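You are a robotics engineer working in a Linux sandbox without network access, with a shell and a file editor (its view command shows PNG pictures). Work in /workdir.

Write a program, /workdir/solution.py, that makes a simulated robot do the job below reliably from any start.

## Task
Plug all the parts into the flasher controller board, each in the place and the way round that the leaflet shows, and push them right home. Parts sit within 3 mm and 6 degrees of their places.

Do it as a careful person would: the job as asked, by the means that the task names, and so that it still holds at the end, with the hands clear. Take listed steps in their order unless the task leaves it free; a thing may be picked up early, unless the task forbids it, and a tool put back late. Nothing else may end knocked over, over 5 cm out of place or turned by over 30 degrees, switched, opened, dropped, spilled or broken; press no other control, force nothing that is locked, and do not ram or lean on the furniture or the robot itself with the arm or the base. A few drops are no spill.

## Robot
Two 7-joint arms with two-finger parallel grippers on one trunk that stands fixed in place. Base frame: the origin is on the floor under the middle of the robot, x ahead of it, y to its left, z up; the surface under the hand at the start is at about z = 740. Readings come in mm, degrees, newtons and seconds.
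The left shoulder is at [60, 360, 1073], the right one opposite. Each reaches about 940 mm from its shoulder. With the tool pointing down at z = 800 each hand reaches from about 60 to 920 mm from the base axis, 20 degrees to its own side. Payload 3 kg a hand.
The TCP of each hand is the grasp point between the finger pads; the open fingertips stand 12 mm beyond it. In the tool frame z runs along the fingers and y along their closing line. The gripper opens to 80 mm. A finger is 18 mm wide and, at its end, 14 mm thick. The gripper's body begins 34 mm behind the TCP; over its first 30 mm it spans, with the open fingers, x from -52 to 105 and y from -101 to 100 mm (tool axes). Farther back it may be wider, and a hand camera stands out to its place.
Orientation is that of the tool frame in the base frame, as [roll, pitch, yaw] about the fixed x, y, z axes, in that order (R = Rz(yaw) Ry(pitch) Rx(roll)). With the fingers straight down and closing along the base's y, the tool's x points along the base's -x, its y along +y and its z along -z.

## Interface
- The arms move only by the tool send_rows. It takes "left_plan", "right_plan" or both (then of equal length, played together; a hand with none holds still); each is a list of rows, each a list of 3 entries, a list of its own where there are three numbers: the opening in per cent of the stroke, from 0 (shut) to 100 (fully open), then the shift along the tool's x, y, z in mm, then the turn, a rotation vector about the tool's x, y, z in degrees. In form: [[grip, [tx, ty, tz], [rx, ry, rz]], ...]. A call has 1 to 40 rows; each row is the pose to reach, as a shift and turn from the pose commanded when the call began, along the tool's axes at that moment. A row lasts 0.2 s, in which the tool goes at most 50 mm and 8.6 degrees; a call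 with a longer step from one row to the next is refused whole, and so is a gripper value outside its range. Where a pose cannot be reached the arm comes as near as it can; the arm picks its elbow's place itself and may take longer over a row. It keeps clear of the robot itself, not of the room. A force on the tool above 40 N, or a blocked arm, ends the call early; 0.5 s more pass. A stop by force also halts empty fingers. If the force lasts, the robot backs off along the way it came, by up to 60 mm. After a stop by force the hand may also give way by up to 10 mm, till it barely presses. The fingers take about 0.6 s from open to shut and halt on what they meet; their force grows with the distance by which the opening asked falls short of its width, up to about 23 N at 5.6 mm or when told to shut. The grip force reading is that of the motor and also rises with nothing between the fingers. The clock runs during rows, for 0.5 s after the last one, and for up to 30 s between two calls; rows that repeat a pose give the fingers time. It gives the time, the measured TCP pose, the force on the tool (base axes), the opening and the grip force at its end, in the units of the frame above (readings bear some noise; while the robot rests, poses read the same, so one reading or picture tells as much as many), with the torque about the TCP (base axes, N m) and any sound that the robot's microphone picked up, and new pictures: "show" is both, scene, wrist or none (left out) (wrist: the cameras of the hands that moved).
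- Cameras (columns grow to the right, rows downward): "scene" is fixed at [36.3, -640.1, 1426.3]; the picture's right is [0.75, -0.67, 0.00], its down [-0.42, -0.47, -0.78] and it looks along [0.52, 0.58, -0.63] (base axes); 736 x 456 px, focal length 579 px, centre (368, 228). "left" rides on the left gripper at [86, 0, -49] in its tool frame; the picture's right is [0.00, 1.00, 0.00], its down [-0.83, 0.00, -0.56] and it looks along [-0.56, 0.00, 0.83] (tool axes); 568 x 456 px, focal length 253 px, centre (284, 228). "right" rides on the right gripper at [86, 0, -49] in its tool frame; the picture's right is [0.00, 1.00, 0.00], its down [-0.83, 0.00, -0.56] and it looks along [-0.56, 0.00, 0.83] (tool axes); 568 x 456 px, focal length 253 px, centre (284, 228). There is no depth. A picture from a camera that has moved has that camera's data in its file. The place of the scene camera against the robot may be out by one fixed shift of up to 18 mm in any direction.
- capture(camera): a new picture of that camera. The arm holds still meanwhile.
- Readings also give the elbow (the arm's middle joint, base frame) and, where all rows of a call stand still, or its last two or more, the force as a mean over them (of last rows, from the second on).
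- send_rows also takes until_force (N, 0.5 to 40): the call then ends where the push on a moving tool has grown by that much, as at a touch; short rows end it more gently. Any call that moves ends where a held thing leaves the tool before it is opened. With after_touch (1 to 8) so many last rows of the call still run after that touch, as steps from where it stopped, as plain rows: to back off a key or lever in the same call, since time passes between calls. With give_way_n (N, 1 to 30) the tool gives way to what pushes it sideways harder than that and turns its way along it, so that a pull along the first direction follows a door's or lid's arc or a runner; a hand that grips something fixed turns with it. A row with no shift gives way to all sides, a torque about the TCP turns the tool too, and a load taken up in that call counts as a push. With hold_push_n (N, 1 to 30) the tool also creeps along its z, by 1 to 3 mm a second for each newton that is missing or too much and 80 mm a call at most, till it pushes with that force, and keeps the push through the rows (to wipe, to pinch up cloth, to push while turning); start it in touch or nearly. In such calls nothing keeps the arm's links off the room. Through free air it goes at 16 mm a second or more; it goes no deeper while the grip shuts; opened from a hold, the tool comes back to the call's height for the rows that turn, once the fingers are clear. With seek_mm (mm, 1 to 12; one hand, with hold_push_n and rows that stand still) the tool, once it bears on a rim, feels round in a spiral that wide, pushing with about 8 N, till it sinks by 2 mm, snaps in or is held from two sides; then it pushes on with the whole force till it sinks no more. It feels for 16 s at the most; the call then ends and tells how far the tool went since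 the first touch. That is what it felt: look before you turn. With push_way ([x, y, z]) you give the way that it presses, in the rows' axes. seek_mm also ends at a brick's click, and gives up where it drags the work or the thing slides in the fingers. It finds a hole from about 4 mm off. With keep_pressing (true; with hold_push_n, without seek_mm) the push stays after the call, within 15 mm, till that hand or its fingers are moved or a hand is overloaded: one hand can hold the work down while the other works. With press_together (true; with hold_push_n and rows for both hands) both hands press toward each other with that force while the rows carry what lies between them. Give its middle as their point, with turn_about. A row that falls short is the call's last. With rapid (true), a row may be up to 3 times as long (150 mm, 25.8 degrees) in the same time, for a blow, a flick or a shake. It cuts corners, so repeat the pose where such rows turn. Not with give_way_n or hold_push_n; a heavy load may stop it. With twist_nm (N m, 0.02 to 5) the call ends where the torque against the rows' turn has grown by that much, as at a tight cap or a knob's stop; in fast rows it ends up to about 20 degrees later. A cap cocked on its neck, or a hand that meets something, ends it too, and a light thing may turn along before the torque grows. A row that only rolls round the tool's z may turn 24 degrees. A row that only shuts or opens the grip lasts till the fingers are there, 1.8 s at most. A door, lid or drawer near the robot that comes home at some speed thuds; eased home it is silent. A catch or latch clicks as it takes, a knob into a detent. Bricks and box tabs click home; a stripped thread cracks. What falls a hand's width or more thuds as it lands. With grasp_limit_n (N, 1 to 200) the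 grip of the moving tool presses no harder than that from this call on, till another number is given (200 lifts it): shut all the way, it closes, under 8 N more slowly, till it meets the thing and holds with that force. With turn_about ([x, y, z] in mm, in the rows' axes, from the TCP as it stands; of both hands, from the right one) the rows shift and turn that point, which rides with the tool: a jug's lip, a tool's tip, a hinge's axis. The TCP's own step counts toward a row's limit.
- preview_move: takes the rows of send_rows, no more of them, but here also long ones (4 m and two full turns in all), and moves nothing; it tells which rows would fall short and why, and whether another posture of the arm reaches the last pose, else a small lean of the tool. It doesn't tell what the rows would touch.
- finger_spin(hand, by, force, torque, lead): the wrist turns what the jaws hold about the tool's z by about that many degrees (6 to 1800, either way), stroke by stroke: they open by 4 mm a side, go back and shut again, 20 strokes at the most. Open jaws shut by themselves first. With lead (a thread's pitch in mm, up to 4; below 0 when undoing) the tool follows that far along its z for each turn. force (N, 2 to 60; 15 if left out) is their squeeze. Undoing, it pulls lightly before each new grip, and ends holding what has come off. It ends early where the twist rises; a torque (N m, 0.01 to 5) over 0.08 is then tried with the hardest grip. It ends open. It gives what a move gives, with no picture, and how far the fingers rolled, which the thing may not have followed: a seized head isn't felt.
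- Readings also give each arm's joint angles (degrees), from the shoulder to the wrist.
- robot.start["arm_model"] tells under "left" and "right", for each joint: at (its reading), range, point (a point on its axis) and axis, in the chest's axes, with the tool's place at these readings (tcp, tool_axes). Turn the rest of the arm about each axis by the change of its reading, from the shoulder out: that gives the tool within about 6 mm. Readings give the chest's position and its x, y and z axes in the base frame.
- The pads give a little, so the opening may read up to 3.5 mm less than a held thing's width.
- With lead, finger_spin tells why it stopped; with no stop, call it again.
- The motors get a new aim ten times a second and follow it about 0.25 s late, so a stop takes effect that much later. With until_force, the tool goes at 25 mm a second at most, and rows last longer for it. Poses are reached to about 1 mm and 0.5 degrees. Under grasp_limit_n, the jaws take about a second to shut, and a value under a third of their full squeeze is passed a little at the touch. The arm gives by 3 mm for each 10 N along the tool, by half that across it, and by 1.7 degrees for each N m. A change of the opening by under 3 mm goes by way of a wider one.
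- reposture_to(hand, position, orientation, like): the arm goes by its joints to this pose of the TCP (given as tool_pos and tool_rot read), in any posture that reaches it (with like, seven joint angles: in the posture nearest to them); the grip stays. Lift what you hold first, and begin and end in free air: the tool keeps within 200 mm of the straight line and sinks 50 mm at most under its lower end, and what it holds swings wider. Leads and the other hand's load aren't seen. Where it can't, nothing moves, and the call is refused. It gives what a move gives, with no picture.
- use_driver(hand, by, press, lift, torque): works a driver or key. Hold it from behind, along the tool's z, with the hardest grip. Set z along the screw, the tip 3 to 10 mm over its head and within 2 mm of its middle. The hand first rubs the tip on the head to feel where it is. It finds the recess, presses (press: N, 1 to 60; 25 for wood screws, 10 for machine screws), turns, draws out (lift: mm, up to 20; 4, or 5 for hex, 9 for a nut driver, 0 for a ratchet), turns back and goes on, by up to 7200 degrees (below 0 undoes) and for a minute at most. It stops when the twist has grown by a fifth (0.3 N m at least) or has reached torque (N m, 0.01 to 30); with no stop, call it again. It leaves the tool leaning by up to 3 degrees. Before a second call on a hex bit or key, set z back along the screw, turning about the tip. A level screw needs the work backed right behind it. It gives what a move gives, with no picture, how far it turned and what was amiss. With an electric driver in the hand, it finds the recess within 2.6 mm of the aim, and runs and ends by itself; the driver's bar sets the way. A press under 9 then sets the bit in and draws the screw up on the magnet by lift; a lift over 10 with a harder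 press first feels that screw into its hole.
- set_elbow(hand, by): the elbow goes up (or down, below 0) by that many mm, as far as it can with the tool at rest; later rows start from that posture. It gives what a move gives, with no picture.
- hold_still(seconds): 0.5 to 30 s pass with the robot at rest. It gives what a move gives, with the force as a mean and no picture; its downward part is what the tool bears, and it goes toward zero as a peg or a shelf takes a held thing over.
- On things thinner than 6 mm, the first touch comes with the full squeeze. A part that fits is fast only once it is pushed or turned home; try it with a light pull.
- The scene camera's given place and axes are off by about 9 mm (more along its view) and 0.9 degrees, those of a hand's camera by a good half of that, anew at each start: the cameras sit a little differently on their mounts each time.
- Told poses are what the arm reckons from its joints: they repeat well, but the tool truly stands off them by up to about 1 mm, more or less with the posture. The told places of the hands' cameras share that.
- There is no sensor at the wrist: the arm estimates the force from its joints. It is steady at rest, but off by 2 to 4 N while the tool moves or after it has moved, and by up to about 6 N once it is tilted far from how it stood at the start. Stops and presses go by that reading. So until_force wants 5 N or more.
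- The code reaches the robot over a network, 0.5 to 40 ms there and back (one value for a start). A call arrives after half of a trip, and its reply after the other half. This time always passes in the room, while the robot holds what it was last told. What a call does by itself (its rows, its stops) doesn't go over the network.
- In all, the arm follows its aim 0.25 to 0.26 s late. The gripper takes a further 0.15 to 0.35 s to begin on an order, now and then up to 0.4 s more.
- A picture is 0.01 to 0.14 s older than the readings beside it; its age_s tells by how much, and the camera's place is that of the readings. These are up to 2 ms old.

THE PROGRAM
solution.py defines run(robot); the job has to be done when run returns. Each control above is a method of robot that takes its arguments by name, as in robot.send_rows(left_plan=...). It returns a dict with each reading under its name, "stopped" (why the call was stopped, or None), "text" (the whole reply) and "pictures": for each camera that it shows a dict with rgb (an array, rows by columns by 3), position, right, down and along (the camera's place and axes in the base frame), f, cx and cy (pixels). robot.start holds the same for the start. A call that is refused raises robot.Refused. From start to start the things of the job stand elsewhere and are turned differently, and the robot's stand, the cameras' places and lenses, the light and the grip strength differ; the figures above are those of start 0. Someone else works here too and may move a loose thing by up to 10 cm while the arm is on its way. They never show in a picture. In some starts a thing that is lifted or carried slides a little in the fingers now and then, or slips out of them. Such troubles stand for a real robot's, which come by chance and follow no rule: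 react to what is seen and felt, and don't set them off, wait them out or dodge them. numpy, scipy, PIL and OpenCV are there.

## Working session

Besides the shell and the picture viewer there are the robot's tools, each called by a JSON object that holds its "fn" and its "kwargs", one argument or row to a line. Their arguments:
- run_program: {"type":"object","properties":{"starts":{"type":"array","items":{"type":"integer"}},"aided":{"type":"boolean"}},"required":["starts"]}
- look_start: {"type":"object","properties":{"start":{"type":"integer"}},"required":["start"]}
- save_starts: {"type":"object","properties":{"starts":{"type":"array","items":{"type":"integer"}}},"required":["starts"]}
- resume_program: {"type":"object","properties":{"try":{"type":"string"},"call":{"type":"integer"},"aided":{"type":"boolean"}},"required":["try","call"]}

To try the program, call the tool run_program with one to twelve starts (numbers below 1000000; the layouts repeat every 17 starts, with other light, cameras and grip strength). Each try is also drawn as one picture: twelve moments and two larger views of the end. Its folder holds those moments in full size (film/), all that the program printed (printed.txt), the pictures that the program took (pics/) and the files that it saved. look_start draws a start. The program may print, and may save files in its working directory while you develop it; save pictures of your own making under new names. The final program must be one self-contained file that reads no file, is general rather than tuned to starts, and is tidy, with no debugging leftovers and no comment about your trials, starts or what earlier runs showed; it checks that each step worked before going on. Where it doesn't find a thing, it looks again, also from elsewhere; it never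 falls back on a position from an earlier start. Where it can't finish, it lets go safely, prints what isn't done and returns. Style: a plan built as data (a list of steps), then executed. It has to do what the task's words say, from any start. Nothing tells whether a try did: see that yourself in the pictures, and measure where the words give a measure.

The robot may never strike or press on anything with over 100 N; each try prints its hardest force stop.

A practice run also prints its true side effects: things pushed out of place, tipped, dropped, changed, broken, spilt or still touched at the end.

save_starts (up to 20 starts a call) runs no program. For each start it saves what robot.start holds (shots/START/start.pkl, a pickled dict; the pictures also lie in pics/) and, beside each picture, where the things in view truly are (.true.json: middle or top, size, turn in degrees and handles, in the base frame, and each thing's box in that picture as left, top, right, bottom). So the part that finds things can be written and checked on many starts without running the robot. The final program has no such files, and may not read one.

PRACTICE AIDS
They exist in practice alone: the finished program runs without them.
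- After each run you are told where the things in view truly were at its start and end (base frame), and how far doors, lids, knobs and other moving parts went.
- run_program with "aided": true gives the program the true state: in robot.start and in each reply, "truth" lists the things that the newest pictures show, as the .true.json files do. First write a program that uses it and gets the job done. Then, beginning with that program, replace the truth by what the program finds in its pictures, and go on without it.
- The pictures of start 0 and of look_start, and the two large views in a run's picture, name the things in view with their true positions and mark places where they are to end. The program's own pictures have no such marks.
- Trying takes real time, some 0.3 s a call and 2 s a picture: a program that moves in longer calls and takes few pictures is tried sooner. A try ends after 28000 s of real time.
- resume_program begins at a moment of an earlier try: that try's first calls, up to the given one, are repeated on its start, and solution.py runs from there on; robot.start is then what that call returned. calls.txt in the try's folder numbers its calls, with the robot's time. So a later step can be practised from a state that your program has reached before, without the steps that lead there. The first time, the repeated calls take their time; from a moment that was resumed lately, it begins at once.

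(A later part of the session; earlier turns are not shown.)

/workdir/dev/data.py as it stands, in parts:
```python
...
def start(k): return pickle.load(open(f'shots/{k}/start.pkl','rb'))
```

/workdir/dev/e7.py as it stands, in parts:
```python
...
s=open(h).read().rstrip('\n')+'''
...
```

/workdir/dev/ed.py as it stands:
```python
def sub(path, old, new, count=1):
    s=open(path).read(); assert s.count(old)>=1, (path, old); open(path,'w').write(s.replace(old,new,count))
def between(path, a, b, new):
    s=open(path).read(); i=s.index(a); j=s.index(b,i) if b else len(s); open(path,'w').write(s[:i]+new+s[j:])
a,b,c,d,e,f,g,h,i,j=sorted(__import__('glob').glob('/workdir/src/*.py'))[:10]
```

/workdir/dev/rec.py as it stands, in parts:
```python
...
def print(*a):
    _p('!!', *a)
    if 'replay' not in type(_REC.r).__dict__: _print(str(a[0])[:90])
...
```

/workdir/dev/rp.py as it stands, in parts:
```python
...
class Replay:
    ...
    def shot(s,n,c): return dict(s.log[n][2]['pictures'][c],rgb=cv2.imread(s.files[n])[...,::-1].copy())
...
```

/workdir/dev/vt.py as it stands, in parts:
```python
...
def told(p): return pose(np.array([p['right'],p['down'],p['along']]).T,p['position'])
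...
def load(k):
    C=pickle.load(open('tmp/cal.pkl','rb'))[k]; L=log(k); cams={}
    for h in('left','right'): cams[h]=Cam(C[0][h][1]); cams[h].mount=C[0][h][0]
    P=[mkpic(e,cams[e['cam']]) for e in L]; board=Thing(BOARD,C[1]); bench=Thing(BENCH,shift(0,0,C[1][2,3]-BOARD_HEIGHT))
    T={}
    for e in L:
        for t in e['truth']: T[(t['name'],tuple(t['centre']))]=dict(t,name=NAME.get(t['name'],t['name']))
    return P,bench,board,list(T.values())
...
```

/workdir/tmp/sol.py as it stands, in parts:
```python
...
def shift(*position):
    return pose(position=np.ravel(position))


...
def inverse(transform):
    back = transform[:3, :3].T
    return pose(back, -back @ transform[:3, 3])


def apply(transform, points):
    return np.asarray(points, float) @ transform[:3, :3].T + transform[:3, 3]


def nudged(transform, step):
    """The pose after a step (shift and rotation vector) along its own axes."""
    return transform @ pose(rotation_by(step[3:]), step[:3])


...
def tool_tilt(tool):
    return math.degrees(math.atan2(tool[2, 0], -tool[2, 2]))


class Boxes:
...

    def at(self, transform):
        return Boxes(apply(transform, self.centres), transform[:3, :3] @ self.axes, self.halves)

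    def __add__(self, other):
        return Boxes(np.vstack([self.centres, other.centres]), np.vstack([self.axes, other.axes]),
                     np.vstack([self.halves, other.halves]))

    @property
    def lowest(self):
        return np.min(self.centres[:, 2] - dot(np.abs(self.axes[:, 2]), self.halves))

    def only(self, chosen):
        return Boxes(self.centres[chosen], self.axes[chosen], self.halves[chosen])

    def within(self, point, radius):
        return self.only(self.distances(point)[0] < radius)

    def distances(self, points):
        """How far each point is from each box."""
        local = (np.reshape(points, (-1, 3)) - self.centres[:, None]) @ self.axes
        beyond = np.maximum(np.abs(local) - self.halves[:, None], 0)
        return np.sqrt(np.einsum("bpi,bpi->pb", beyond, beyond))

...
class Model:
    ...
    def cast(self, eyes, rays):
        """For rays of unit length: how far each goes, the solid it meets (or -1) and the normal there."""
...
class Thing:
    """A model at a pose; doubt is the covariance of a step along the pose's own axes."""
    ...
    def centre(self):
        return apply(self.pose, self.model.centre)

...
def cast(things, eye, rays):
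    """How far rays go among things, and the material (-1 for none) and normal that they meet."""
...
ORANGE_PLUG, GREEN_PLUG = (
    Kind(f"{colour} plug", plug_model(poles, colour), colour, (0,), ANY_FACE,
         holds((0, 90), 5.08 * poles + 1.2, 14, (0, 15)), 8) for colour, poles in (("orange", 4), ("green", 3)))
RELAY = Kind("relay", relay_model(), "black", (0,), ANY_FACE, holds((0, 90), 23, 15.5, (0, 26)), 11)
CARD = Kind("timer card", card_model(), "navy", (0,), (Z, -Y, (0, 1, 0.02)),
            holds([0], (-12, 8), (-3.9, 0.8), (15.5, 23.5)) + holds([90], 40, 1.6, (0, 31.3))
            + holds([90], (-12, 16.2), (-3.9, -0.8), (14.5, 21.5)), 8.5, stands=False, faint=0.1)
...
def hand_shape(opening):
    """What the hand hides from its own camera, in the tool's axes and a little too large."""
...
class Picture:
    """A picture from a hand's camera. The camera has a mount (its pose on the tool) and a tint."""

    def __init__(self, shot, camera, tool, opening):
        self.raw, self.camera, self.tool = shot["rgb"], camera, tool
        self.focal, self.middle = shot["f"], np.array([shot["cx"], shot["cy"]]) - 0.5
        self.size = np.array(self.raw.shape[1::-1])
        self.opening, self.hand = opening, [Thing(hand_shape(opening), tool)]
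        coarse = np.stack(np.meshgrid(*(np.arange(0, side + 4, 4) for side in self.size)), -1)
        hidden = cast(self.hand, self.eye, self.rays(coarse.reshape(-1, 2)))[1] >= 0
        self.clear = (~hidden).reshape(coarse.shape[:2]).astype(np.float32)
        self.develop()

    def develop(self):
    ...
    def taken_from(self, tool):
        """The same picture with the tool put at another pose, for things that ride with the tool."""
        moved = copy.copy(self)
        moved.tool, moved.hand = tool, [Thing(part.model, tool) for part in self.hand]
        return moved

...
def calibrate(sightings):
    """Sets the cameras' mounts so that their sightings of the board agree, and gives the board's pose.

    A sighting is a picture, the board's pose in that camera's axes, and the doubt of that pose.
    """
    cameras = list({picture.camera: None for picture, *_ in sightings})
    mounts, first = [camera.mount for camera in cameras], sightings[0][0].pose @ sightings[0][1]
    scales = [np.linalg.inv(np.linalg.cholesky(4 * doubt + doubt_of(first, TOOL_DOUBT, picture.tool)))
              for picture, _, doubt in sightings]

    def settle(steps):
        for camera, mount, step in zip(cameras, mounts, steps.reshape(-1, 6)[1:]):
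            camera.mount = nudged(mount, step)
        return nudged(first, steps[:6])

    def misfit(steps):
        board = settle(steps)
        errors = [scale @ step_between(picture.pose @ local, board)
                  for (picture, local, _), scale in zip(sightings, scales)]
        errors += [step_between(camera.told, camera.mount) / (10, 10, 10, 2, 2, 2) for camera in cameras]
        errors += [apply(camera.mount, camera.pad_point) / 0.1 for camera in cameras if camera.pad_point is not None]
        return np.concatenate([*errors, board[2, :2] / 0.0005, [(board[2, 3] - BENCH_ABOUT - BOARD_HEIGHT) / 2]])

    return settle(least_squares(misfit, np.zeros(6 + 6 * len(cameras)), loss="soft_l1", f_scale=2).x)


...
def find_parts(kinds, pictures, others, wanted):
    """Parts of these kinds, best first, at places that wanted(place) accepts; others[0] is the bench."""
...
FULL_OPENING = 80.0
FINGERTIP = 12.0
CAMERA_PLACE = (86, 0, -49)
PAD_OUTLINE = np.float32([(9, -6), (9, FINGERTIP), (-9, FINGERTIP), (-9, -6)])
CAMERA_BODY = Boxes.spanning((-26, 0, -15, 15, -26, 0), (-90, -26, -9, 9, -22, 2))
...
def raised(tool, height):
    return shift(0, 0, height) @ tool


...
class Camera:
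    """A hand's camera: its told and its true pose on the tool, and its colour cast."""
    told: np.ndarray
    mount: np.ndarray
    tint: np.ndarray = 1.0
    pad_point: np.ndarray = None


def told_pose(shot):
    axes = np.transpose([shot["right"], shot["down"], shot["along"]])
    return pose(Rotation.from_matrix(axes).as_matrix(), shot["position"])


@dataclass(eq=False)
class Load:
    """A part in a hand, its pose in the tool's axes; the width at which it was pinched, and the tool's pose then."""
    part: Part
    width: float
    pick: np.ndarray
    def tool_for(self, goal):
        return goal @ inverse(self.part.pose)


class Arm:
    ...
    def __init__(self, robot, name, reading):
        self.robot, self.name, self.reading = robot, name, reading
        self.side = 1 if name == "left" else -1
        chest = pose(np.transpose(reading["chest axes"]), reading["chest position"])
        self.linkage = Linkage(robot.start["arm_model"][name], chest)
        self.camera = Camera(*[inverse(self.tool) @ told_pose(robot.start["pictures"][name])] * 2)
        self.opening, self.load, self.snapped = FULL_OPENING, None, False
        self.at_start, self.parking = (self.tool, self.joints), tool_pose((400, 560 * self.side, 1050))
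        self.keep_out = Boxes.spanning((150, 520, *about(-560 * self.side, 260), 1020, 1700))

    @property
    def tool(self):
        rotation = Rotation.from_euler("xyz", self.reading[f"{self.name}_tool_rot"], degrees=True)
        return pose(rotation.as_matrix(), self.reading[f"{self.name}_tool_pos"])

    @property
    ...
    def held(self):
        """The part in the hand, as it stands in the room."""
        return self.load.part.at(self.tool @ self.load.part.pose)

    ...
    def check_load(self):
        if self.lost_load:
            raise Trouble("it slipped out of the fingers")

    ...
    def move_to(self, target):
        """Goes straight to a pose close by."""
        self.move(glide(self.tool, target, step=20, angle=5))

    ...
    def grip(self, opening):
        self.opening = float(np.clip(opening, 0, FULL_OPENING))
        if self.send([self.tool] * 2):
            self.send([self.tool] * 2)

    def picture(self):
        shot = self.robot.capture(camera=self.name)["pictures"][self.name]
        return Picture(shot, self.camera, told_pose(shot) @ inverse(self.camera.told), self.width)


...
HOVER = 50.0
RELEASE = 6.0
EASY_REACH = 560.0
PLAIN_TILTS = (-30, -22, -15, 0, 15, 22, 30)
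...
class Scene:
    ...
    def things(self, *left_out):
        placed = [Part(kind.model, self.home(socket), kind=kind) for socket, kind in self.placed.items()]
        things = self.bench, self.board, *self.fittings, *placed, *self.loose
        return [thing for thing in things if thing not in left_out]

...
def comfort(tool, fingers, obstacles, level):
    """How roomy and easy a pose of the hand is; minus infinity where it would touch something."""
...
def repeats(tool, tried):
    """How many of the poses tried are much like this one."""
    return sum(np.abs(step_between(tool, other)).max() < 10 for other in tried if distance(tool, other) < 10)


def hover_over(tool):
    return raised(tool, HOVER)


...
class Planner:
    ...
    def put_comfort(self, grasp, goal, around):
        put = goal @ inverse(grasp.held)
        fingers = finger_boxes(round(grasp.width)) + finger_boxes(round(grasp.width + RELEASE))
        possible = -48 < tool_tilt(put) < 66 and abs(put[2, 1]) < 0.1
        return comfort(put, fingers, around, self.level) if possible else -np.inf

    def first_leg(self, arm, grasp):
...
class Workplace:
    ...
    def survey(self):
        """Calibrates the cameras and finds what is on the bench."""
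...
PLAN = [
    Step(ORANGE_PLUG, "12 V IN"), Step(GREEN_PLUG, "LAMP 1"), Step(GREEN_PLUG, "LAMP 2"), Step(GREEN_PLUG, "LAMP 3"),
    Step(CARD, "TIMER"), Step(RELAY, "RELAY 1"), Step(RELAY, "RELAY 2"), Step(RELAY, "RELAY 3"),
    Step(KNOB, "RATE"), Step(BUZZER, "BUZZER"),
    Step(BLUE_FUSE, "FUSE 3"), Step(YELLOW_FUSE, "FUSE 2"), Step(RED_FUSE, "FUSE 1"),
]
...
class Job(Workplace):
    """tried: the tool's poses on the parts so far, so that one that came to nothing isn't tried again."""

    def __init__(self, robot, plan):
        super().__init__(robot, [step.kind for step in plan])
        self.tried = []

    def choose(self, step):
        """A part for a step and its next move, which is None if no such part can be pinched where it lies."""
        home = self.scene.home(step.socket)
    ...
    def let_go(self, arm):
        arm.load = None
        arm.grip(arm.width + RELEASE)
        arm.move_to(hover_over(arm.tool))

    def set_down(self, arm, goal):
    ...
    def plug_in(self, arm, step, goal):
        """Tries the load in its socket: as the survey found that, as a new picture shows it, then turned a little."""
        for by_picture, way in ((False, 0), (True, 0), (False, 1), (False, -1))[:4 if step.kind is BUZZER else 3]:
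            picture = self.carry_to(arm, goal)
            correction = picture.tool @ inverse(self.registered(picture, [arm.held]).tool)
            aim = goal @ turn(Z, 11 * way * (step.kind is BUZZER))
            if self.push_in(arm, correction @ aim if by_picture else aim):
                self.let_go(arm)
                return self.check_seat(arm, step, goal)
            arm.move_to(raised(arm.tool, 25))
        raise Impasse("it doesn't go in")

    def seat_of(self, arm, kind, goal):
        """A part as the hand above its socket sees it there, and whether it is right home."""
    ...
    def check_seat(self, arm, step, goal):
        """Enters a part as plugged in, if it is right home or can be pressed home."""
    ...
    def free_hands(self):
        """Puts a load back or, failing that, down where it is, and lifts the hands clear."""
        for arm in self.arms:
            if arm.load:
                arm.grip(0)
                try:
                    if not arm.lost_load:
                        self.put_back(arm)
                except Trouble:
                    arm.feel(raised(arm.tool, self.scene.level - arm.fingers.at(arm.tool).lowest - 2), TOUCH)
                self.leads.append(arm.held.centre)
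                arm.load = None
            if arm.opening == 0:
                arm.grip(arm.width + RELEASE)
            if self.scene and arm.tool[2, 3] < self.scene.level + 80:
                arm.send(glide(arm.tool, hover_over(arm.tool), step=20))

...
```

View /workdir/tmp/pv.png

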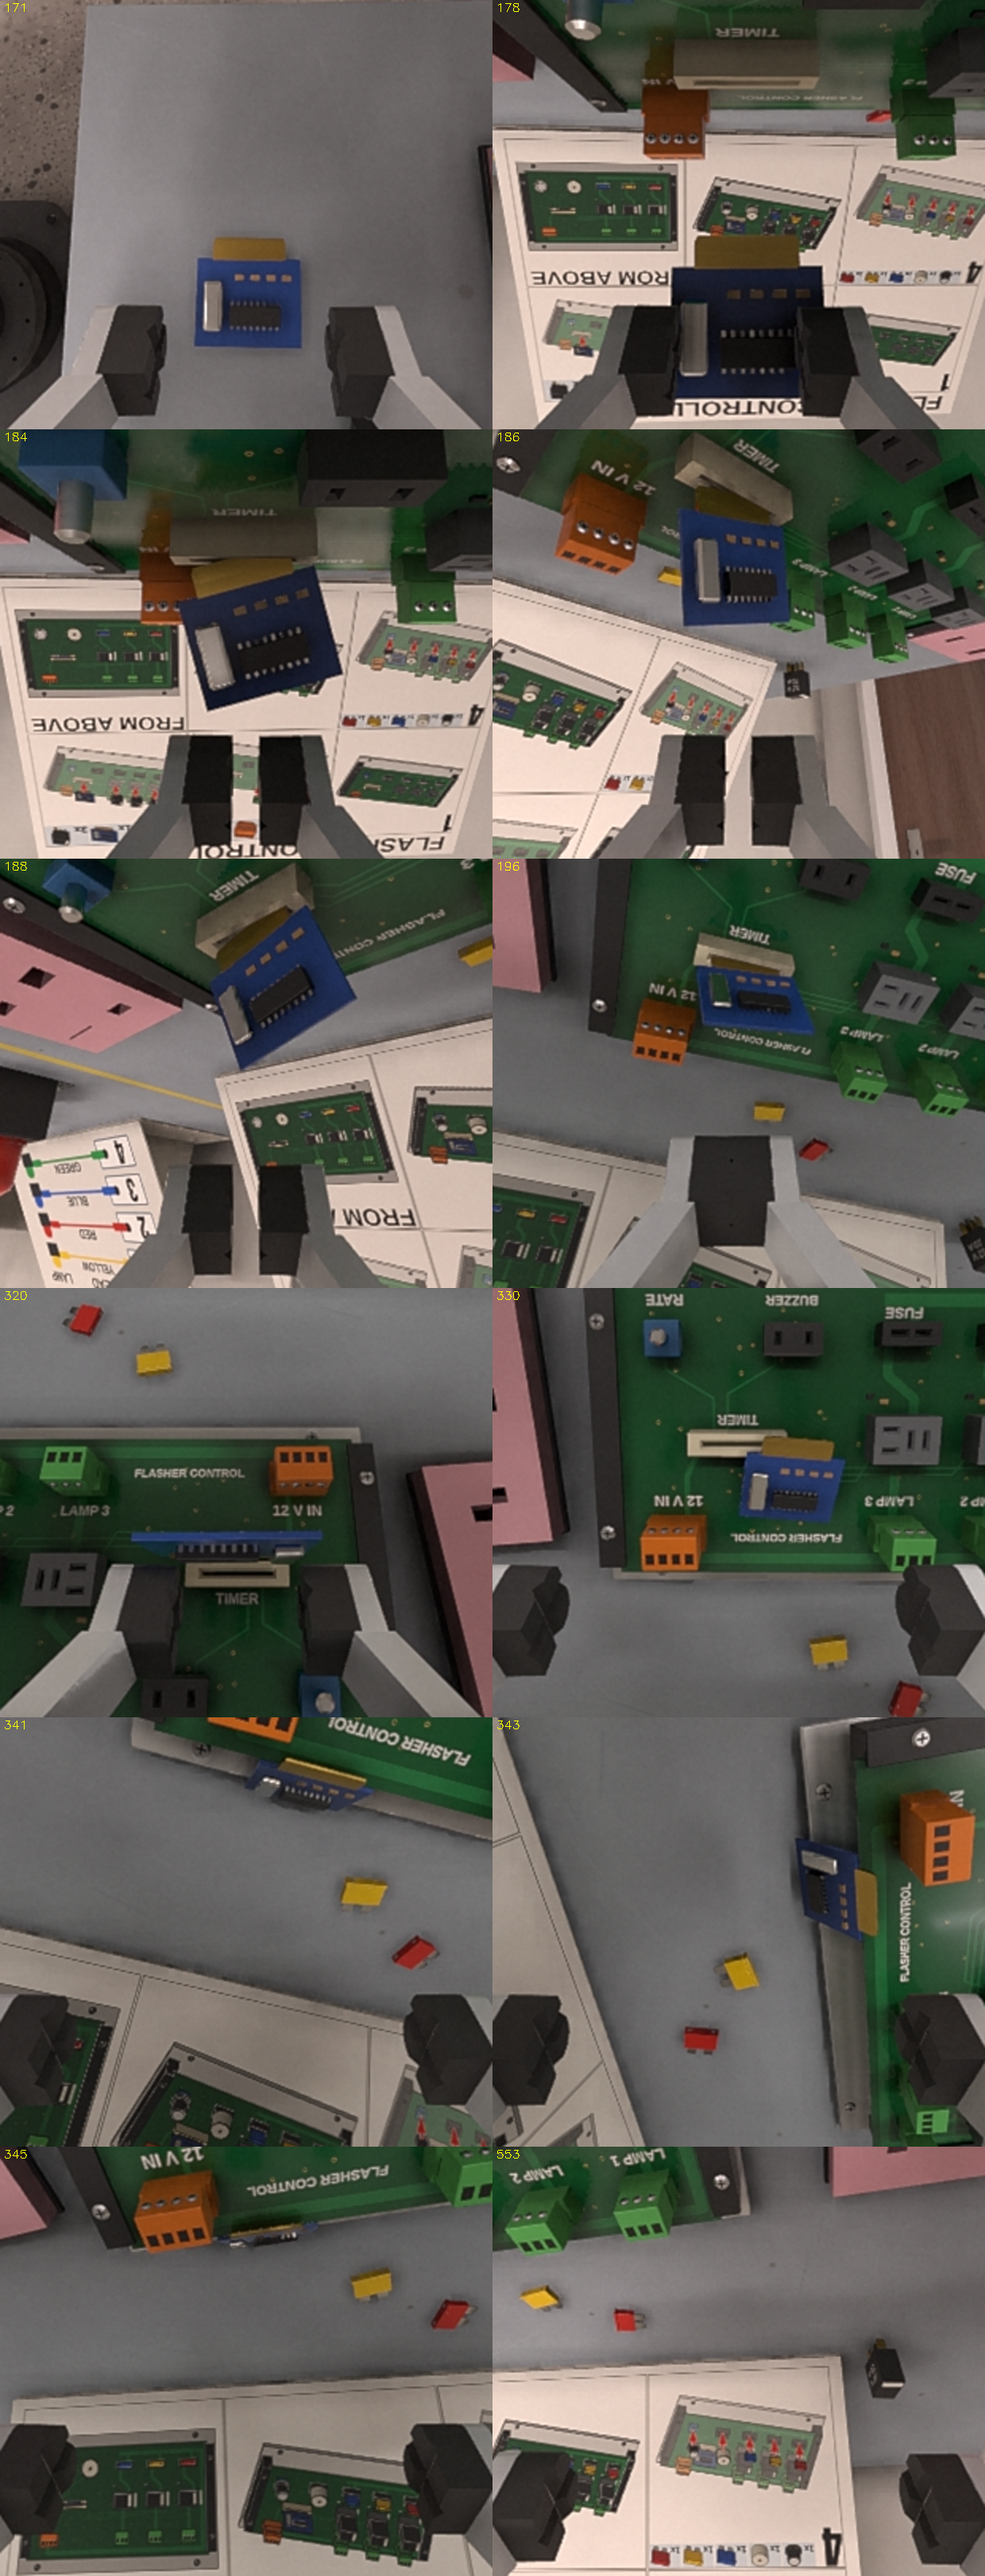

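```bash
cd /workdir/dev; python3 - <<'EOF'
from ed import *
# pictures are posed from the tool reading, with an offset for each arm
sub(d, '''    """A picture from a hand's camera. The camera has a mount (its pose on the tool) and a tint."""

    def __init__(self, shot, camera, tool, opening):
        self.raw, self.camera, self.tool = shot["rgb"], camera, tool
''','''    """A picture from a hand's camera, with the pose that the arm told for its tool."""

    def __init__(self, shot, camera, told, opening):
        self.raw, self.camera, self.told = shot["rgb"], camera, told
''')
sub(d, '''[Thing(hand_shape(opening), tool)]''','''[Thing(hand_shape(opening), self.tool)]''')
sub(d, '''    @property
    def pose(self):
        return self.tool @ self.camera.mount
''','''    @property
    def tool(self):
        return self.camera.offset @ self.told

    @property
    def pose(self):
        return self.tool @ self.camera.mount
''')
sub(d, '''        moved.tool, moved.hand = tool, [Thing(part.model, tool) for part in self.hand]
''','''        moved.told, moved.hand = inverse(self.camera.offset) @ tool, [Thing(part.model, tool) for part in self.hand]
''')
sub(g, '''    """A hand's camera: its told and its true pose on the tool, and its colour cast."""
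    told: np.ndarray
    mount: np.ndarray
    tint: np.ndarray = 1.0
    pad_point: np.ndarray = None


def told_pose(shot):
    axes = np.transpose([shot["right"], shot["down"], shot["along"]])
    return pose(Rotation.from_matrix(axes).as_matrix(), shot["position"])


''','''    """A hand's camera: its told and its true pose on the tool, and its colour cast.

    offset: the shift from the tool's told poses to its true ones. pad_point: the TCP in the camera's axes.
    """
    told: np.ndarray
    mount: np.ndarray
    tint: np.ndarray = 1.0
    offset: np.ndarray = field(default_factory=pose)
    pad_point: np.ndarray = None


def camera_pose(shot):
    axes = np.transpose([shot["right"], shot["down"], shot["along"]])
    return pose(Rotation.from_matrix(axes).as_matrix(), shot["position"])


''')
sub(g, '''        self.camera = Camera(*[inverse(self.tool) @ told_pose(robot.start["pictures"][name])] * 2)
''','''        mount = inverse(self.told) @ camera_pose(robot.start["pictures"][name])
        self.camera = Camera(mount, mount)
''')
sub(g, '''    def tool(self):
        rotation = Rotation.from_euler("xyz", self.reading[f"{self.name}_tool_rot"], degrees=True)
        return pose(rotation.as_matrix(), self.reading[f"{self.name}_tool_pos"])
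''','''    def told(self):
        rotation = Rotation.from_euler("xyz", self.reading[f"{self.name}_tool_rot"], degrees=True)
        return pose(rotation.as_matrix(), self.reading[f"{self.name}_tool_pos"])

    @property
    def tool(self):
        return self.camera.offset @ self.told
''')
sub(g, '''told_pose(shot) @ inverse(self.camera.told), self.width)''','''self.told, self.width)''')
sub(e, '''    """Sets the cameras' mounts so that their sightings of the board agree, and gives the board's pose.''',
       '''    """Sets the cameras' mounts and offsets so that their sightings of the board agree, and gives the board's pose.''')
sub(e, '''        for camera, mount, step in zip(cameras, mounts, steps.reshape(-1, 6)[1:]):
            camera.mount = nudged(mount, step)
''','''        for camera, mount, step in zip(cameras, mounts, steps[6:].reshape(-1, 9)):
            camera.mount, camera.offset = nudged(mount, step[:6]), shift(step[6:])
''')
sub(e, '''        errors += [apply(camera.mount, camera.pad_point)''','''        errors += [camera.offset[:3, 3] / 0.45 for camera in cameras]
        errors += [apply(camera.mount, camera.pad_point)''')
sub(e, '''np.zeros(6 + 6 * len(cameras))''','''np.zeros(6 + 9 * len(cameras))''')
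# letting go
sub(g, '''    def picture(self):''','''    def release(self):
        """Opens the fingers clear of what they hold, or held before it slipped."""
        width, self.load = max(self.width, self.load.width if self.load else 0), None
        self.grip(width + RELEASE)

    def picture(self):''')
sub(g, '''FINGERTIP = 12.0
''','''FINGERTIP = 12.0
RELEASE = 6.0
''')
sub(h, '''RELEASE = 6.0
''','')
sub(j, '''        arm.load = None
        arm.grip(arm.width + RELEASE)
        arm.move_to(hover_over(arm.tool))
''','''        arm.release()
        arm.move_to(hover_over(arm.tool))
''')
sub(j, '''                self.leads.append(arm.held.centre)
                arm.load = None
            if arm.opening == 0:
                arm.grip(arm.width + RELEASE)
''','''                self.leads.append(arm.held.centre)
            if arm.opening == 0:
                arm.release()
''')
sub(j, '''                return self.check_seat(arm, step, goal)
            arm.move_to(raised(arm.tool, 25))
        raise''','''                return self.check_seat(arm, step, goal)
            arm.check_load()
            arm.move_to(raised(arm.tool, 25))
        self.tried.append(arm.load.tool_for(goal))
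        raise''')
sub(j, '''tried: the tool's poses on the parts so far, so that one that came to nothing isn't tried again.''','''tried: the tool's poses on the parts so far, so that one that came to nothing isn't soon tried again.''')
sub(h, '''        possible = -48 < tool_tilt(put) < 66 and abs(put[2, 1]) < 0.1
        return comfort(put, fingers, around, self.level) if possible else -np.inf
''','''        if not -48 < tool_tilt(put) < 66 or abs(put[2, 1]) > 0.1:
            return -np.inf
        return comfort(put, fingers, around, self.level) - 3 * repeats(put, self.tried)
''')
sub(c, '''(Z, -Y, (0, 1, 0.02)),''','''(Z, -Y, (0, 1, 0.02), -Z),''')
EOF
grep -n "told_pose" *.py | cut -c1-80; cd ..; cat > dev/x7.py <<'EOF'
from rp import *
R=Replay('022_start207'); job=Job(R,PLAN); job.survey(); sc=job.scene
print([a.camera.offset[:3,3] for a in job.arms], sc.board.pose[:3,3])
sc.placed={s.socket:s.kind for s in PLAN[:4]}; sc.loose=[p for p in sc.loose if p.kind not in (CARD,ORANGE_PLUG,GREEN_PLUG)]
def pic(n):
    rd={}
    for e in R.log[:n]:
        if e[0]!='capture' and not isinstance(e[2],str): rd.update(e[2])
    h=R.log[n][1]['camera']; a=job.arms[h=='right']; a.reading.update(rd); return Picture(R.shot(n,h),a.camera,a.told,a.width)
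if __name__=='__main__':
  caps=[n for n,e in enumerate(R.log) if e[0]=='capture']
  for end in (345,351,379,481,561):
    ns=[n for n in caps if n<=end][-3 if end!=481 else -14:]; P=[pic(n) for n in ns]; t=time.time()
    F=find_parts([CARD],P,sc.things(),job.in_work_area)
    print(end,[(p.centre.round(),p.pose[2,:3].round(2),round(p.merit,2)) for p in F],round(time.time()-t,1))
  print([t for n in caps if 340<n<600 for t in R.log[n][2]['truth'] if 'card' in t['name']][:1])
EOF
cd dev; timeout 570 python3 x7.py
```

```text
q.py:18:    return Picture(shot,arm.camera,told_pose(shot)@inverse(arm.camera.to
w6.py:17:        h=R.log[n][1]['camera']; shot=R.shot(n,h); cam=Cam(); p=Picture
x1.py:6:    m0={h:inverse(tool(rd,h))@told_pose(rd['pictures'][h]) for h in rows
x1.py:11:            h=kw['camera']; T=tool(rd,h); P=told_pose(r['pictures'][h])
x2.py:6:    rd=dict(log[0][2]); rows={h:[(tool(rd,h),told_pose(rd['pictures'][h]
x2.py:9:        if nm=='capture': h=kw['camera']; rows[h].append((tool(rd,h),tol
x3.py:7:    p=Picture(shot, self.camera, self.tool, self.width); p.toldcam=told_
x3.py:24:    rd=dict(log[0][2]); rows={h:[(tool(rd,h),told_pose(rd['pictures'][h
x3.py:28:            h=kw['camera']; rows[h].append((tool(rd,h),told_pose(r['pic
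DIVERGED at 36 capture send_rowsTraceback (most recent call last):
  File "/workdir/dev/x7.py", line 2, in <module>
    R=Replay('022_start207'); job=Job(R,PLAN); job.survey(); sc=job.scene
                                               ~~~~~~~~~~^^
  File "/workdir/tmp/sol.py", line 1969, in survey
    self.search()
    ~~~~~~~~~~~^^
  File "/workdir/tmp/sol.py", line 2018, in search
    places[:0] = self.look_for_missing(list(itertools.islice(views, 3)), aim)
                                       ~~~~^^^^^^^^^^^^^^^^^^^^^^^^^^^^
  File "/workdir/tmp/sol.py", line 1911, in views_about
    self.go(arm, camera_at(foot + (ahead, aside * arm.side, height), yaw * arm.side, tilt))
    ~~~~~~~^^^^^^^^^^^^^^^^^^^^^^^^^^^^^^^^^^^^^^^^^^^^^^^^^^^^^^^^^^^^^^^^^^^^^^^^^^^^^^^^
  File "/workdir/tmp/sol.py", line 1901, in go
    arm.move(course.path[1:])
    ~~~~~~~~^^^^^^^^^^^^^^^^^
  File "/workdir/tmp/sol.py", line 1378, in move
    stopped = self.send(glide(self.tool, end))
  File "/workdir/tmp/sol.py", line 1362, in send
    return self.call(self.robot.send_rows, **{f"{self.name}_plan": rows}, **options)
           ~~~~~~~~~^^^^^^^^^^^^^^^^^^^^^^^^^^^^^^^^^^^^^^^^^^^^^^^^^^^^^^^^^^^^^^^^
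  File "/workdir/tmp/sol.py", line 1350, in call
    reply = control(**arguments)
  File "/workdir/dev/rp.py", line 17, in call
    if nm!=name: print('DIVERGED at',s.n,nm,name); raise Stop()
                                                   ^^^^^^^^^^^^
rp.Stop
```

```bash
cd /workdir; ls; ls runs | tail -30; cat dev/x7.py; cat dev/u8.py; cat dev/rp.py; wc -l src/*
```

```text
dev
pics
runs
shots
solution.py
src
start0
tmp
019_start128
019_start131
020_start204
020_start205
020_start206
020_start207
020_start208
020_start209
020_start210
020_start211
020_start212
020_start213
020_start214
020_start215
021_start216
021_start217
021_start218
021_start219
021_start220
021_start3004
021_start3005
021_start3006
021_start3007
021_start3008
021_start3009
021_start3010
022_start207
022_start208
022_start3008
022_start3010
from rp import *
R=Replay('022_start207'); job=Job(R,PLAN); job.survey(); sc=job.scene
print([a.camera.offset[:3,3] for a in job.arms], sc.board.pose[:3,3])
sc.placed={s.socket:s.kind for s in PLAN[:4]}; sc.loose=[p for p in sc.loose if p.kind not in (CARD,ORANGE_PLUG,GREEN_PLUG)]
def pic(n):
    rd={}
    for e in R.log[:n]:
        if e[0]!='capture' and not isinstance(e[2],str): rd.update(e[2])
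    h=R.log[n][1]['camera']; a=job.arms[h=='right']; a.reading.update(rd); return Picture(R.shot(n,h),a.camera,a.told,a.width)
if __name__=='__main__':
  caps=[n for n,e in enumerate(R.log) if e[0]=='capture']
  for end in (345,351,379,481,561):
    ns=[n for n in caps if n<=end][-3 if end!=481 else -14:]; P=[pic(n) for n in ns]; t=time.time()
    F=find_parts([CARD],P,sc.things(),job.in_work_area)
    print(end,[(p.centre.round(),p.pose[2,:3].round(2),round(p.merit,2)) for p in F],round(time.time()-t,1))
  print([t for n in caps if 340<n<600 for t in R.log[n][2]['truth'] if 'card' in t['name']][:1])
# the survey's parts against the truth
from q import *
NAME={'green plug':'green terminal plug','orange plug':'orange terminal plug','knob':'black knob'}
def job(run):
    J={}
    def stock(s,pictures,o=sol.Job.take_stock):
        t0=time.time(); o(s,pictures); J['t']=time.time()-t0; J['job']=s; raise Stop()
    old=sol.Job.take_stock; sol.Job.take_stock=stock; R=Replay(run)
    try: sol.run(R)
    except Stop: pass
    sol.Job.take_stock=old
    T=[t for e in R.log[:R.n+1] if not isinstance(e[2],str) for t in e[2].get('truth') or []]; s=J['job']; out=f"{run} {J['t']:.0f}s missing {[k.name for k in s.missing()]} leads {np.round(s.leads).tolist()}"
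    for p in s.scene.loose:
        t=min((t for t in T if t['name']==NAME.get(p.kind.name,p.kind.name)),key=lambda t:math.dist(t['centre'],p.centre))
        tilt=angle_between(p.pose[:3,2],Z); dy=wrap(bearing(p.pose[:3,0])-t['yaw'])
        if p.merit<0.66 or math.dist(t["centre"],p.centre)>3.2 or abs(tilt-t['tilt'])>7 or (len(p.kind.turns)==1 and abs(dy)>8): out+=f"\n   {p.kind.name} {t['centre']} off {(p.centre-t['centre']).round(1)} tilt {tilt:.0f}/{t['tilt']} dyaw {dy:.0f} merit {p.merit:.2f}"
    return out
if __name__=='__main__':
    from multiprocessing import Pool
    with Pool(2) as pool:
        for o in pool.imap(job,sys.argv[1:]): print(o,flush=True)
# replay a recorded run offline:  python3 rp.py 008_start0 [stop_at_call]
from vt import *
import glob
class Stop(BaseException): pass
class Replay:
    replay=True
    class Refused(Exception): pass
    def __init__(s,run,stop=10**9):
        s.dir='runs/'+run; s.log,s.events=pickle.load(open(s.dir+'/rec.pkl','rb')); s.n=0; s.start=s.log[0][2]; s.stop=stop
        s.files=dict(zip([n for n,e in enumerate(s.log) if e[0]=='capture'],sorted((f for f in glob.glob(s.dir+'/pics/*.png') if '/000_' not in f),key=lambda f:int(f.split('/')[-1].split('_')[0]))))
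    def shot(s,n,c): return dict(s.log[n][2]['pictures'][c],rgb=cv2.imread(s.files[n])[...,::-1].copy())
    def __getattr__(s,name):
        def call(**kw):
            s.n+=1
            if s.n>s.stop or s.n>=len(s.log): raise Stop()
            nm,k,reply=s.log[s.n]
            if nm!=name: print('DIVERGED at',s.n,nm,name); raise Stop()
            if isinstance(reply,str): raise s.Refused(reply)
            return dict(reply,pictures={c:s.shot(s.n,c) for c in reply['pictures']})
        return call
if __name__=='__main__':
    exec(open('dev/rec.py').read(),sol.__dict__)
    try: sol.run(Replay(sys.argv[1],*map(int,sys.argv[2:])))
    except Stop: pass
   165 src/a_geometry.py
   145 src/b_shapes.py
   137 src/c_kit.py
   255 src/d_vision.py
   173 src/e_scene.py
   282 src/f_parts.py
   257 src/g_arm.py
   398 src/h_plan.py
   272 src/i_look.py
   302 src/j_job.py
  2386 total
```

```bash
cd /workdir; cat src/j_job.py
```

```text
# ----------------------------------------------------------------------------------------------
# The job
# ----------------------------------------------------------------------------------------------

@dataclass(frozen=True)
class Step:
    kind: Kind
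    socket: str

    def __str__(self):
        return f"{self.kind.name} into {self.socket}"


PLAN = [
    Step(ORANGE_PLUG, "12 V IN"), Step(GREEN_PLUG, "LAMP 1"), Step(GREEN_PLUG, "LAMP 2"), Step(GREEN_PLUG, "LAMP 3"),
    Step(CARD, "TIMER"), Step(RELAY, "RELAY 1"), Step(RELAY, "RELAY 2"), Step(RELAY, "RELAY 3"),
    Step(KNOB, "RATE"), Step(BUZZER, "BUZZER"),
    Step(BLUE_FUSE, "FUSE 3"), Step(YELLOW_FUSE, "FUSE 2"), Step(RED_FUSE, "FUSE 1"),
]

TOUCH, DRAG, PUSH = 6.0, 9.0, 23.0
# What working on pictures that show too little may raise.
MISREADINGS = (ValueError, IndexError, cv2.error)
# How a held part may be off: across the camera's sight, slid down, and slid round the fingers' closing line.
OFFSETS = ((-2, 0, 0), (2, 0, 0), *itertools.product([0], (0, 3.5, 6, 8.5), (0, 12, -12, 24, -24)))


def found_in_hand(part, picture, others):
    """A held part where a picture from that hand shows it: about where it should be, unless it has clearly slid."""
    pivot, rivals = picture.tool @ shift(0, 0, 7), []
    sight = unit(part.centre - picture.eye)
    sideways, shows_height = unit(np.cross(sight, pivot[:3, 1])), sight[2] > -0.93
    for across, drop, swing in OFFSETS if shows_height else OFFSETS[:3]:
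        where = shift(across * sideways - drop * Z) @ pivot @ turn(Y, swing) @ inverse(pivot) @ part.pose
        sigmas = (0.5, 0.002, 0.5, 0.2, 4 if drop or swing else 1.5, 0.1)
        rival = fit(part.at(where, doubt_of(where, sigmas, pivot)), [picture], others, (3, 2, 1.5))
        merit = 0.5 * agreement(rival, [picture], others) + 0.75 * edge_support(rival, [picture], others)
        rivals.append((merit - 0.07 * bool(drop or swing) - 0.004 * (abs(across) + drop) - 0.002 * abs(swing), rival))
    return max(rivals, key=lambda pair: pair[0])[1]


class Job(Workplace):
    """tried: the tool's poses on the parts so far, so that one that came to nothing isn't soon tried again."""

    def __init__(self, robot, plan):
        super().__init__(robot, [step.kind for step in plan])
        self.tried = []

    def choose(self, step):
        """A part for a step and its next move, which is None if no such part can be pinched where it lies."""
        home = self.scene.home(step.socket)
        parts = [part for part in self.scene.loose if part.kind is step.kind]
        if not parts:
            raise Impasse("the part is nowhere to be seen")
        for part in sorted(parts, key=lambda part: distance(part.pose, home)):
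            if part.kind is BUZZER and part.upright and not part.blades_seen:
                part = self.find_blades(part)
            move = Planner(self.scene, self.arms, part, step.socket, self.tried).next_move()
            if move:
                break
        return part, move

    def take(self, part, move):
        arm, grasp = move.arm, move.grasp
        self.set_out(move.course)
        arm.opening = grasp.opening
        self.go_over(arm, grasp.pick, left_out=part)
        self.tried.append(grasp.pick)
        seen = self.look_at(arm, part)
        turned = np.linalg.norm(step_between(part.pose, seen.pose)[3:])
        if turned > 20 or math.dist(seen.centre, part.centre) > 8 or seen.blades_seen != part.blades_seen:
            raise Trouble("it doesn't lie as it did")
        swing = rotation_vector(seen.pose @ inverse(part.pose))[2]
        pick = shift(*seen.centre[:2], 0) @ turn(Z, swing) @ shift(*-part.centre[:2], 0) @ grasp.pick
        arm.move_to(raised(pick, HOVER - 15))
        if arm.feel(raised(pick, -4 * grasp.grounded), TOUCH, slowly=8, step=0.6):
            if not grasp.grounded or arm.tool[2, 3] > pick[2, 3] + 2.5:
                raise Trouble("the fingers met something")
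            arm.move([raised(arm.tool, 1.0 if abs(tool_tilt(pick)) < 10 else 0.3)] * 2)
        held = inverse(arm.tool) @ seen.pose
        arm.grip(0)
        if not grasp.width - grasp.hold.thin - 3.5 < arm.width < max(grasp.width + 3.5, grasp.span + 1):
            raise Trouble(f"the fingers shut to {arm.width:.1f} mm")
        if arm.width < grasp.width + 1.5:
            held = pinched(held, grasp.hold)
        if arm.width < grasp.width - 3.5:
            held = held @ shift(0, 0, -grasp.hold.thin / 2)
        self.forget(seen)
        arm.load = Load(seen.at(held), arm.width, arm.tool)
        arm.move_to(hover_over(arm.tool))

    def carry_to(self, arm, goal):
        """Brings the load over a goal, finds how it sits in the fingers, and gives the picture."""
        load = arm.load
        self.go_over(arm, load.tool_for(goal))
        arm.check_load()
        picture = arm.picture()
        load.part = load.part.at(inverse(picture.tool) @ found_in_hand(arm.held, picture, self.scene.things()).pose)
        if not has_room(load.tool_for(goal), finger_boxes(round(load.width)), self.scene):
            raise Trouble("it has turned in the fingers")
        return picture

    def lower(self, arm, put):
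        """Lowers the load until it rests."""
        arm.move_to(raised(put, HOVER - 15))
        if arm.feel(raised(put, -2.5), TOUCH - 1, slowly=8):
            arm.move([raised(arm.tool, 0.3)])

    def let_go(self, arm):
        arm.release()
        arm.move_to(hover_over(arm.tool))

    def set_down(self, arm, goal):
        self.carry_to(arm, goal)
        self.lower(arm, arm.load.tool_for(goal))
        aside = arm.held.centre - apply(goal, arm.load.part.model.centre)
        part = replace(arm.held, pose=shift(*aside[:2], 0) @ goal, blades_seen=False)
        part = self.note(part.settled_on(self.scene.level))
        self.let_go(arm)
        self.look_at(arm, part)

    def push_in(self, arm, goal):
        """Feels the load into its socket and pushes it home. Tells whether it snapped in."""
        put, depth = arm.load.tool_for(goal), arm.load.part.kind.depth
        arm.move_to(raised(put, HOVER - 15))
        arm.snapped = False
        arm.feel(raised(put, -2), TOUCH + 2, slowly=depth + 6)
        arm.check_load()
        height = arm.tool[2, 3] - put[2, 3]
        if not arm.snapped and height > depth - 1.4:
            arm.seek(PUSH, 3)
        elif not arm.snapped:
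            arm.feel(raised(arm.tool, -height - 12), PUSH, slowly=25)
        return arm.snapped

    def plug_in(self, arm, step, goal):
        """Tries the load in its socket: as the survey found that, as a new picture shows it, then turned a little."""
        for by_picture, way in ((False, 0), (True, 0), (False, 1), (False, -1))[:4 if step.kind is BUZZER else 3]:
            picture = self.carry_to(arm, goal)
            correction = picture.tool @ inverse(self.registered(picture, [arm.held]).tool)
            aim = goal @ turn(Z, 11 * way * (step.kind is BUZZER))
            if self.push_in(arm, correction @ aim if by_picture else aim):
                self.let_go(arm)
                return self.check_seat(arm, step, goal)
            arm.check_load()
            arm.move_to(raised(arm.tool, 25))
        self.tried.append(arm.load.tool_for(goal))
        raise Impasse("it doesn't go in")

    def seat_of(self, arm, kind, goal):
        """A part as the hand above its socket sees it there, and whether it is right home."""
        home, pictures, others = Part(kind.model, goal, kind=kind, lead=1.0), [], self.scene.things()
        for picture in self.views_of(arm, home.centre):
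            pictures.append(self.registered(picture, [home]))
            snug = fitted(loosened(home, (0.4, 0.4, 0.4, 0.7, 0.7, 0.7)), pictures, others)
            loose = max((fitted(loosened(home.at(raised(goal, height)), (1.5, 1.5, 2.5, 4, 4, 4)), pictures, others)
                         for height in (0, 4, 8)), key=lambda part: part.merit)
            for part in (loose, snug):
                miss = step_between(goal, part.pose)
                if (np.linalg.norm(miss[:3]) < 1.8 and np.linalg.norm(miss[3:]) < 5
                        and part.merit > max(loose.merit - 0.06, SURE - 0.05)):
                    return part, True
        return loose, False

    def press_on(self, part, force, onward=np.zeros(3)):
        """Presses on the top of a part with the shut fingers, and may draw it onward. Gives the arm that did."""
        top = np.r_[part.centre[:2], apply(part.pose, part.model.corners)[:, 2].max() - 1]
        obstacles, fingers, tools = self.scene.obstacles(), finger_boxes(0), []
        ways = ((0, 0), (0, 4), (0, 8), (-20, 0), (20, 0), (35, 0))
        for yaw, (tilt, ahead) in itertools.product(range(0, 360, 15), ways):
            tool = tool_pose(top + ahead * unit(onward), yaw, tilt) @ shift(9 * np.sign(tilt), 0, -FINGERTIP)
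            room = min(comfort(shift(share * onward) @ tool, fingers, obstacles, self.scene.level)
                       for share in (0.3, 0.6, 1))
            tools.append((room - ahead / 4 - abs(tilt) / 10 - 3 * repeats(tool, self.tried), tool))
        found = self.best_visit(tools, fingers, self.arms)
        if not found:
            raise NoWay("there is no room for the fingers")
        arm, tool = found
        self.tried.append(tool)
        arm.grip(0)
        self.go_over(arm, tool)
        arm.feel(raised(tool, -part.kind.depth - 8), force, slowly=20)
        if onward.any():
            arm.slide(onward, force)
        arm.move_to(hover_over(arm.tool))
        return arm

    def drag_clear(self, part, step):
        """Draws a part that can't be pinched where it lies into the open, and looks for it there."""
        drags = Planner(self.scene, self.arms, part, step.socket, self.tried).drags()
        self.forget(part)
        for onward in drags[:12]:
            with contextlib.suppress(NoWay):
                self.press_on(part, DRAG, onward)
                self.leads += [part.centre + onward, part.centre]
                return self.search()
        raise Impasse("there is no room for the fingers")

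    def check_seat(self, arm, step, goal):
        """Enters a part as plugged in, if it is right home or can be pressed home."""
        part, at_home = self.seat_of(arm, step.kind, goal)
        miss = step_between(goal, part.pose)
        in_socket = part.merit > SURE and math.hypot(*miss[:2]) < 2 and np.linalg.norm(miss[3:]) < 20
        if in_socket and not (at_home and arm.snapped):
            part, at_home = self.seat_of(self.press_on(part, PUSH), step.kind, goal)
        if not at_home:
            self.leads.append(part.centre)
            if part.merit > SURE:
                self.note(part)
            raise Trouble("it doesn't sit right")
        self.scene.placed[step.socket] = step.kind

    def put_back(self, arm):
        """Lowers a load with the hand as it was at the pick: where it came from, or on a spot if that was the board."""
        scene, pick = self.scene, arm.load.pick
        if height_under([scene.board], [pick[:3, 3]])[0] > scene.level:
            height = pick[2, 3] + scene.level - arm.fingers.at(pick).lowest + 1
            spots = scene.spots(pick[:3, 3], scene.obstacles())
            tools = [(-number, shift(*spot[:2], height) @ turn(Z, yaw) @ pose(pick[:3, :3]))
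                     for number, spot in enumerate(spots) for yaw in range(0, 360, 45)]
            pick = (self.best_visit(tools, arm.fingers, [arm]) or (arm, pick))[1]
        self.go_over(arm, pick)
        self.lower(arm, pick)

    def free_hands(self):
        """Puts a load back or, failing that, down where it is, and lifts the hands clear."""
        for arm in self.arms:
            if arm.load:
                arm.grip(0)
                try:
                    if not arm.lost_load:
                        self.put_back(arm)
                except Trouble:
                    arm.feel(raised(arm.tool, self.scene.level - arm.fingers.at(arm.tool).lowest - 2), TOUCH)
                self.leads.append(arm.held.centre)
            if arm.opening == 0:
                arm.release()
            if self.scene and arm.tool[2, 3] < self.scene.level + 80:
                arm.send(glide(arm.tool, hover_over(arm.tool), step=20))

    def advance(self, step):
        """Brings a part for a step one move nearer to its socket, or into it."""
        part, move = self.choose(step)
        if not move:
            self.drag_clear(part, step)
            return
        self.take(part, move)
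        if move.plugs_in:
            self.plug_in(move.arm, step, move.goal)
        else:
            self.set_down(move.arm, move.goal)

    def carry_out(self, step):
        """Works on a step until it is done. After a trouble it frees the hands and finds what has gone missing."""
        for _ in range(10):
            try:
                self.advance(step)
            except Impasse:
                raise
            except Trouble as trouble:
                print(f"{step}: {trouble}")
                self.free_hands()
                if self.leads:
                    self.search()
            if step.socket in self.scene.placed:
                return
        raise Impasse("it takes too many moves")

    def work_through(self, plan):
        """Does the steps in order, and gives those it had to leave. The bench is surveyed anew before one is left."""
        left, surveyed = [], False
        for step in plan:
            for _ in range(4):
                try:
                    if not surveyed:
                        self.free_hands()
                        self.survey()
                    self.carry_out(step)
                    surveyed = True
                    break
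                except (Trouble, *MISREADINGS) as trouble:
                    print(f"{step}: {trouble}")
                    surveyed = False
            else:
                left.append(step)
                self.needed.remove(step.kind)
                if len(left) > 2:
                    return left + plan[plan.index(step) + 1:]
        return left


def run(robot):
    job = Job(robot, PLAN)
    left = job.work_through(PLAN)
    with contextlib.suppress(Trouble):
        job.free_hands()
        job.park(*job.arms)
        for arm in job.arms:
            arm.reposture(*arm.at_start)
    print(f"Not done: {'; '.join(map(str, left))}" if left else "All the parts are plugged in.")
```

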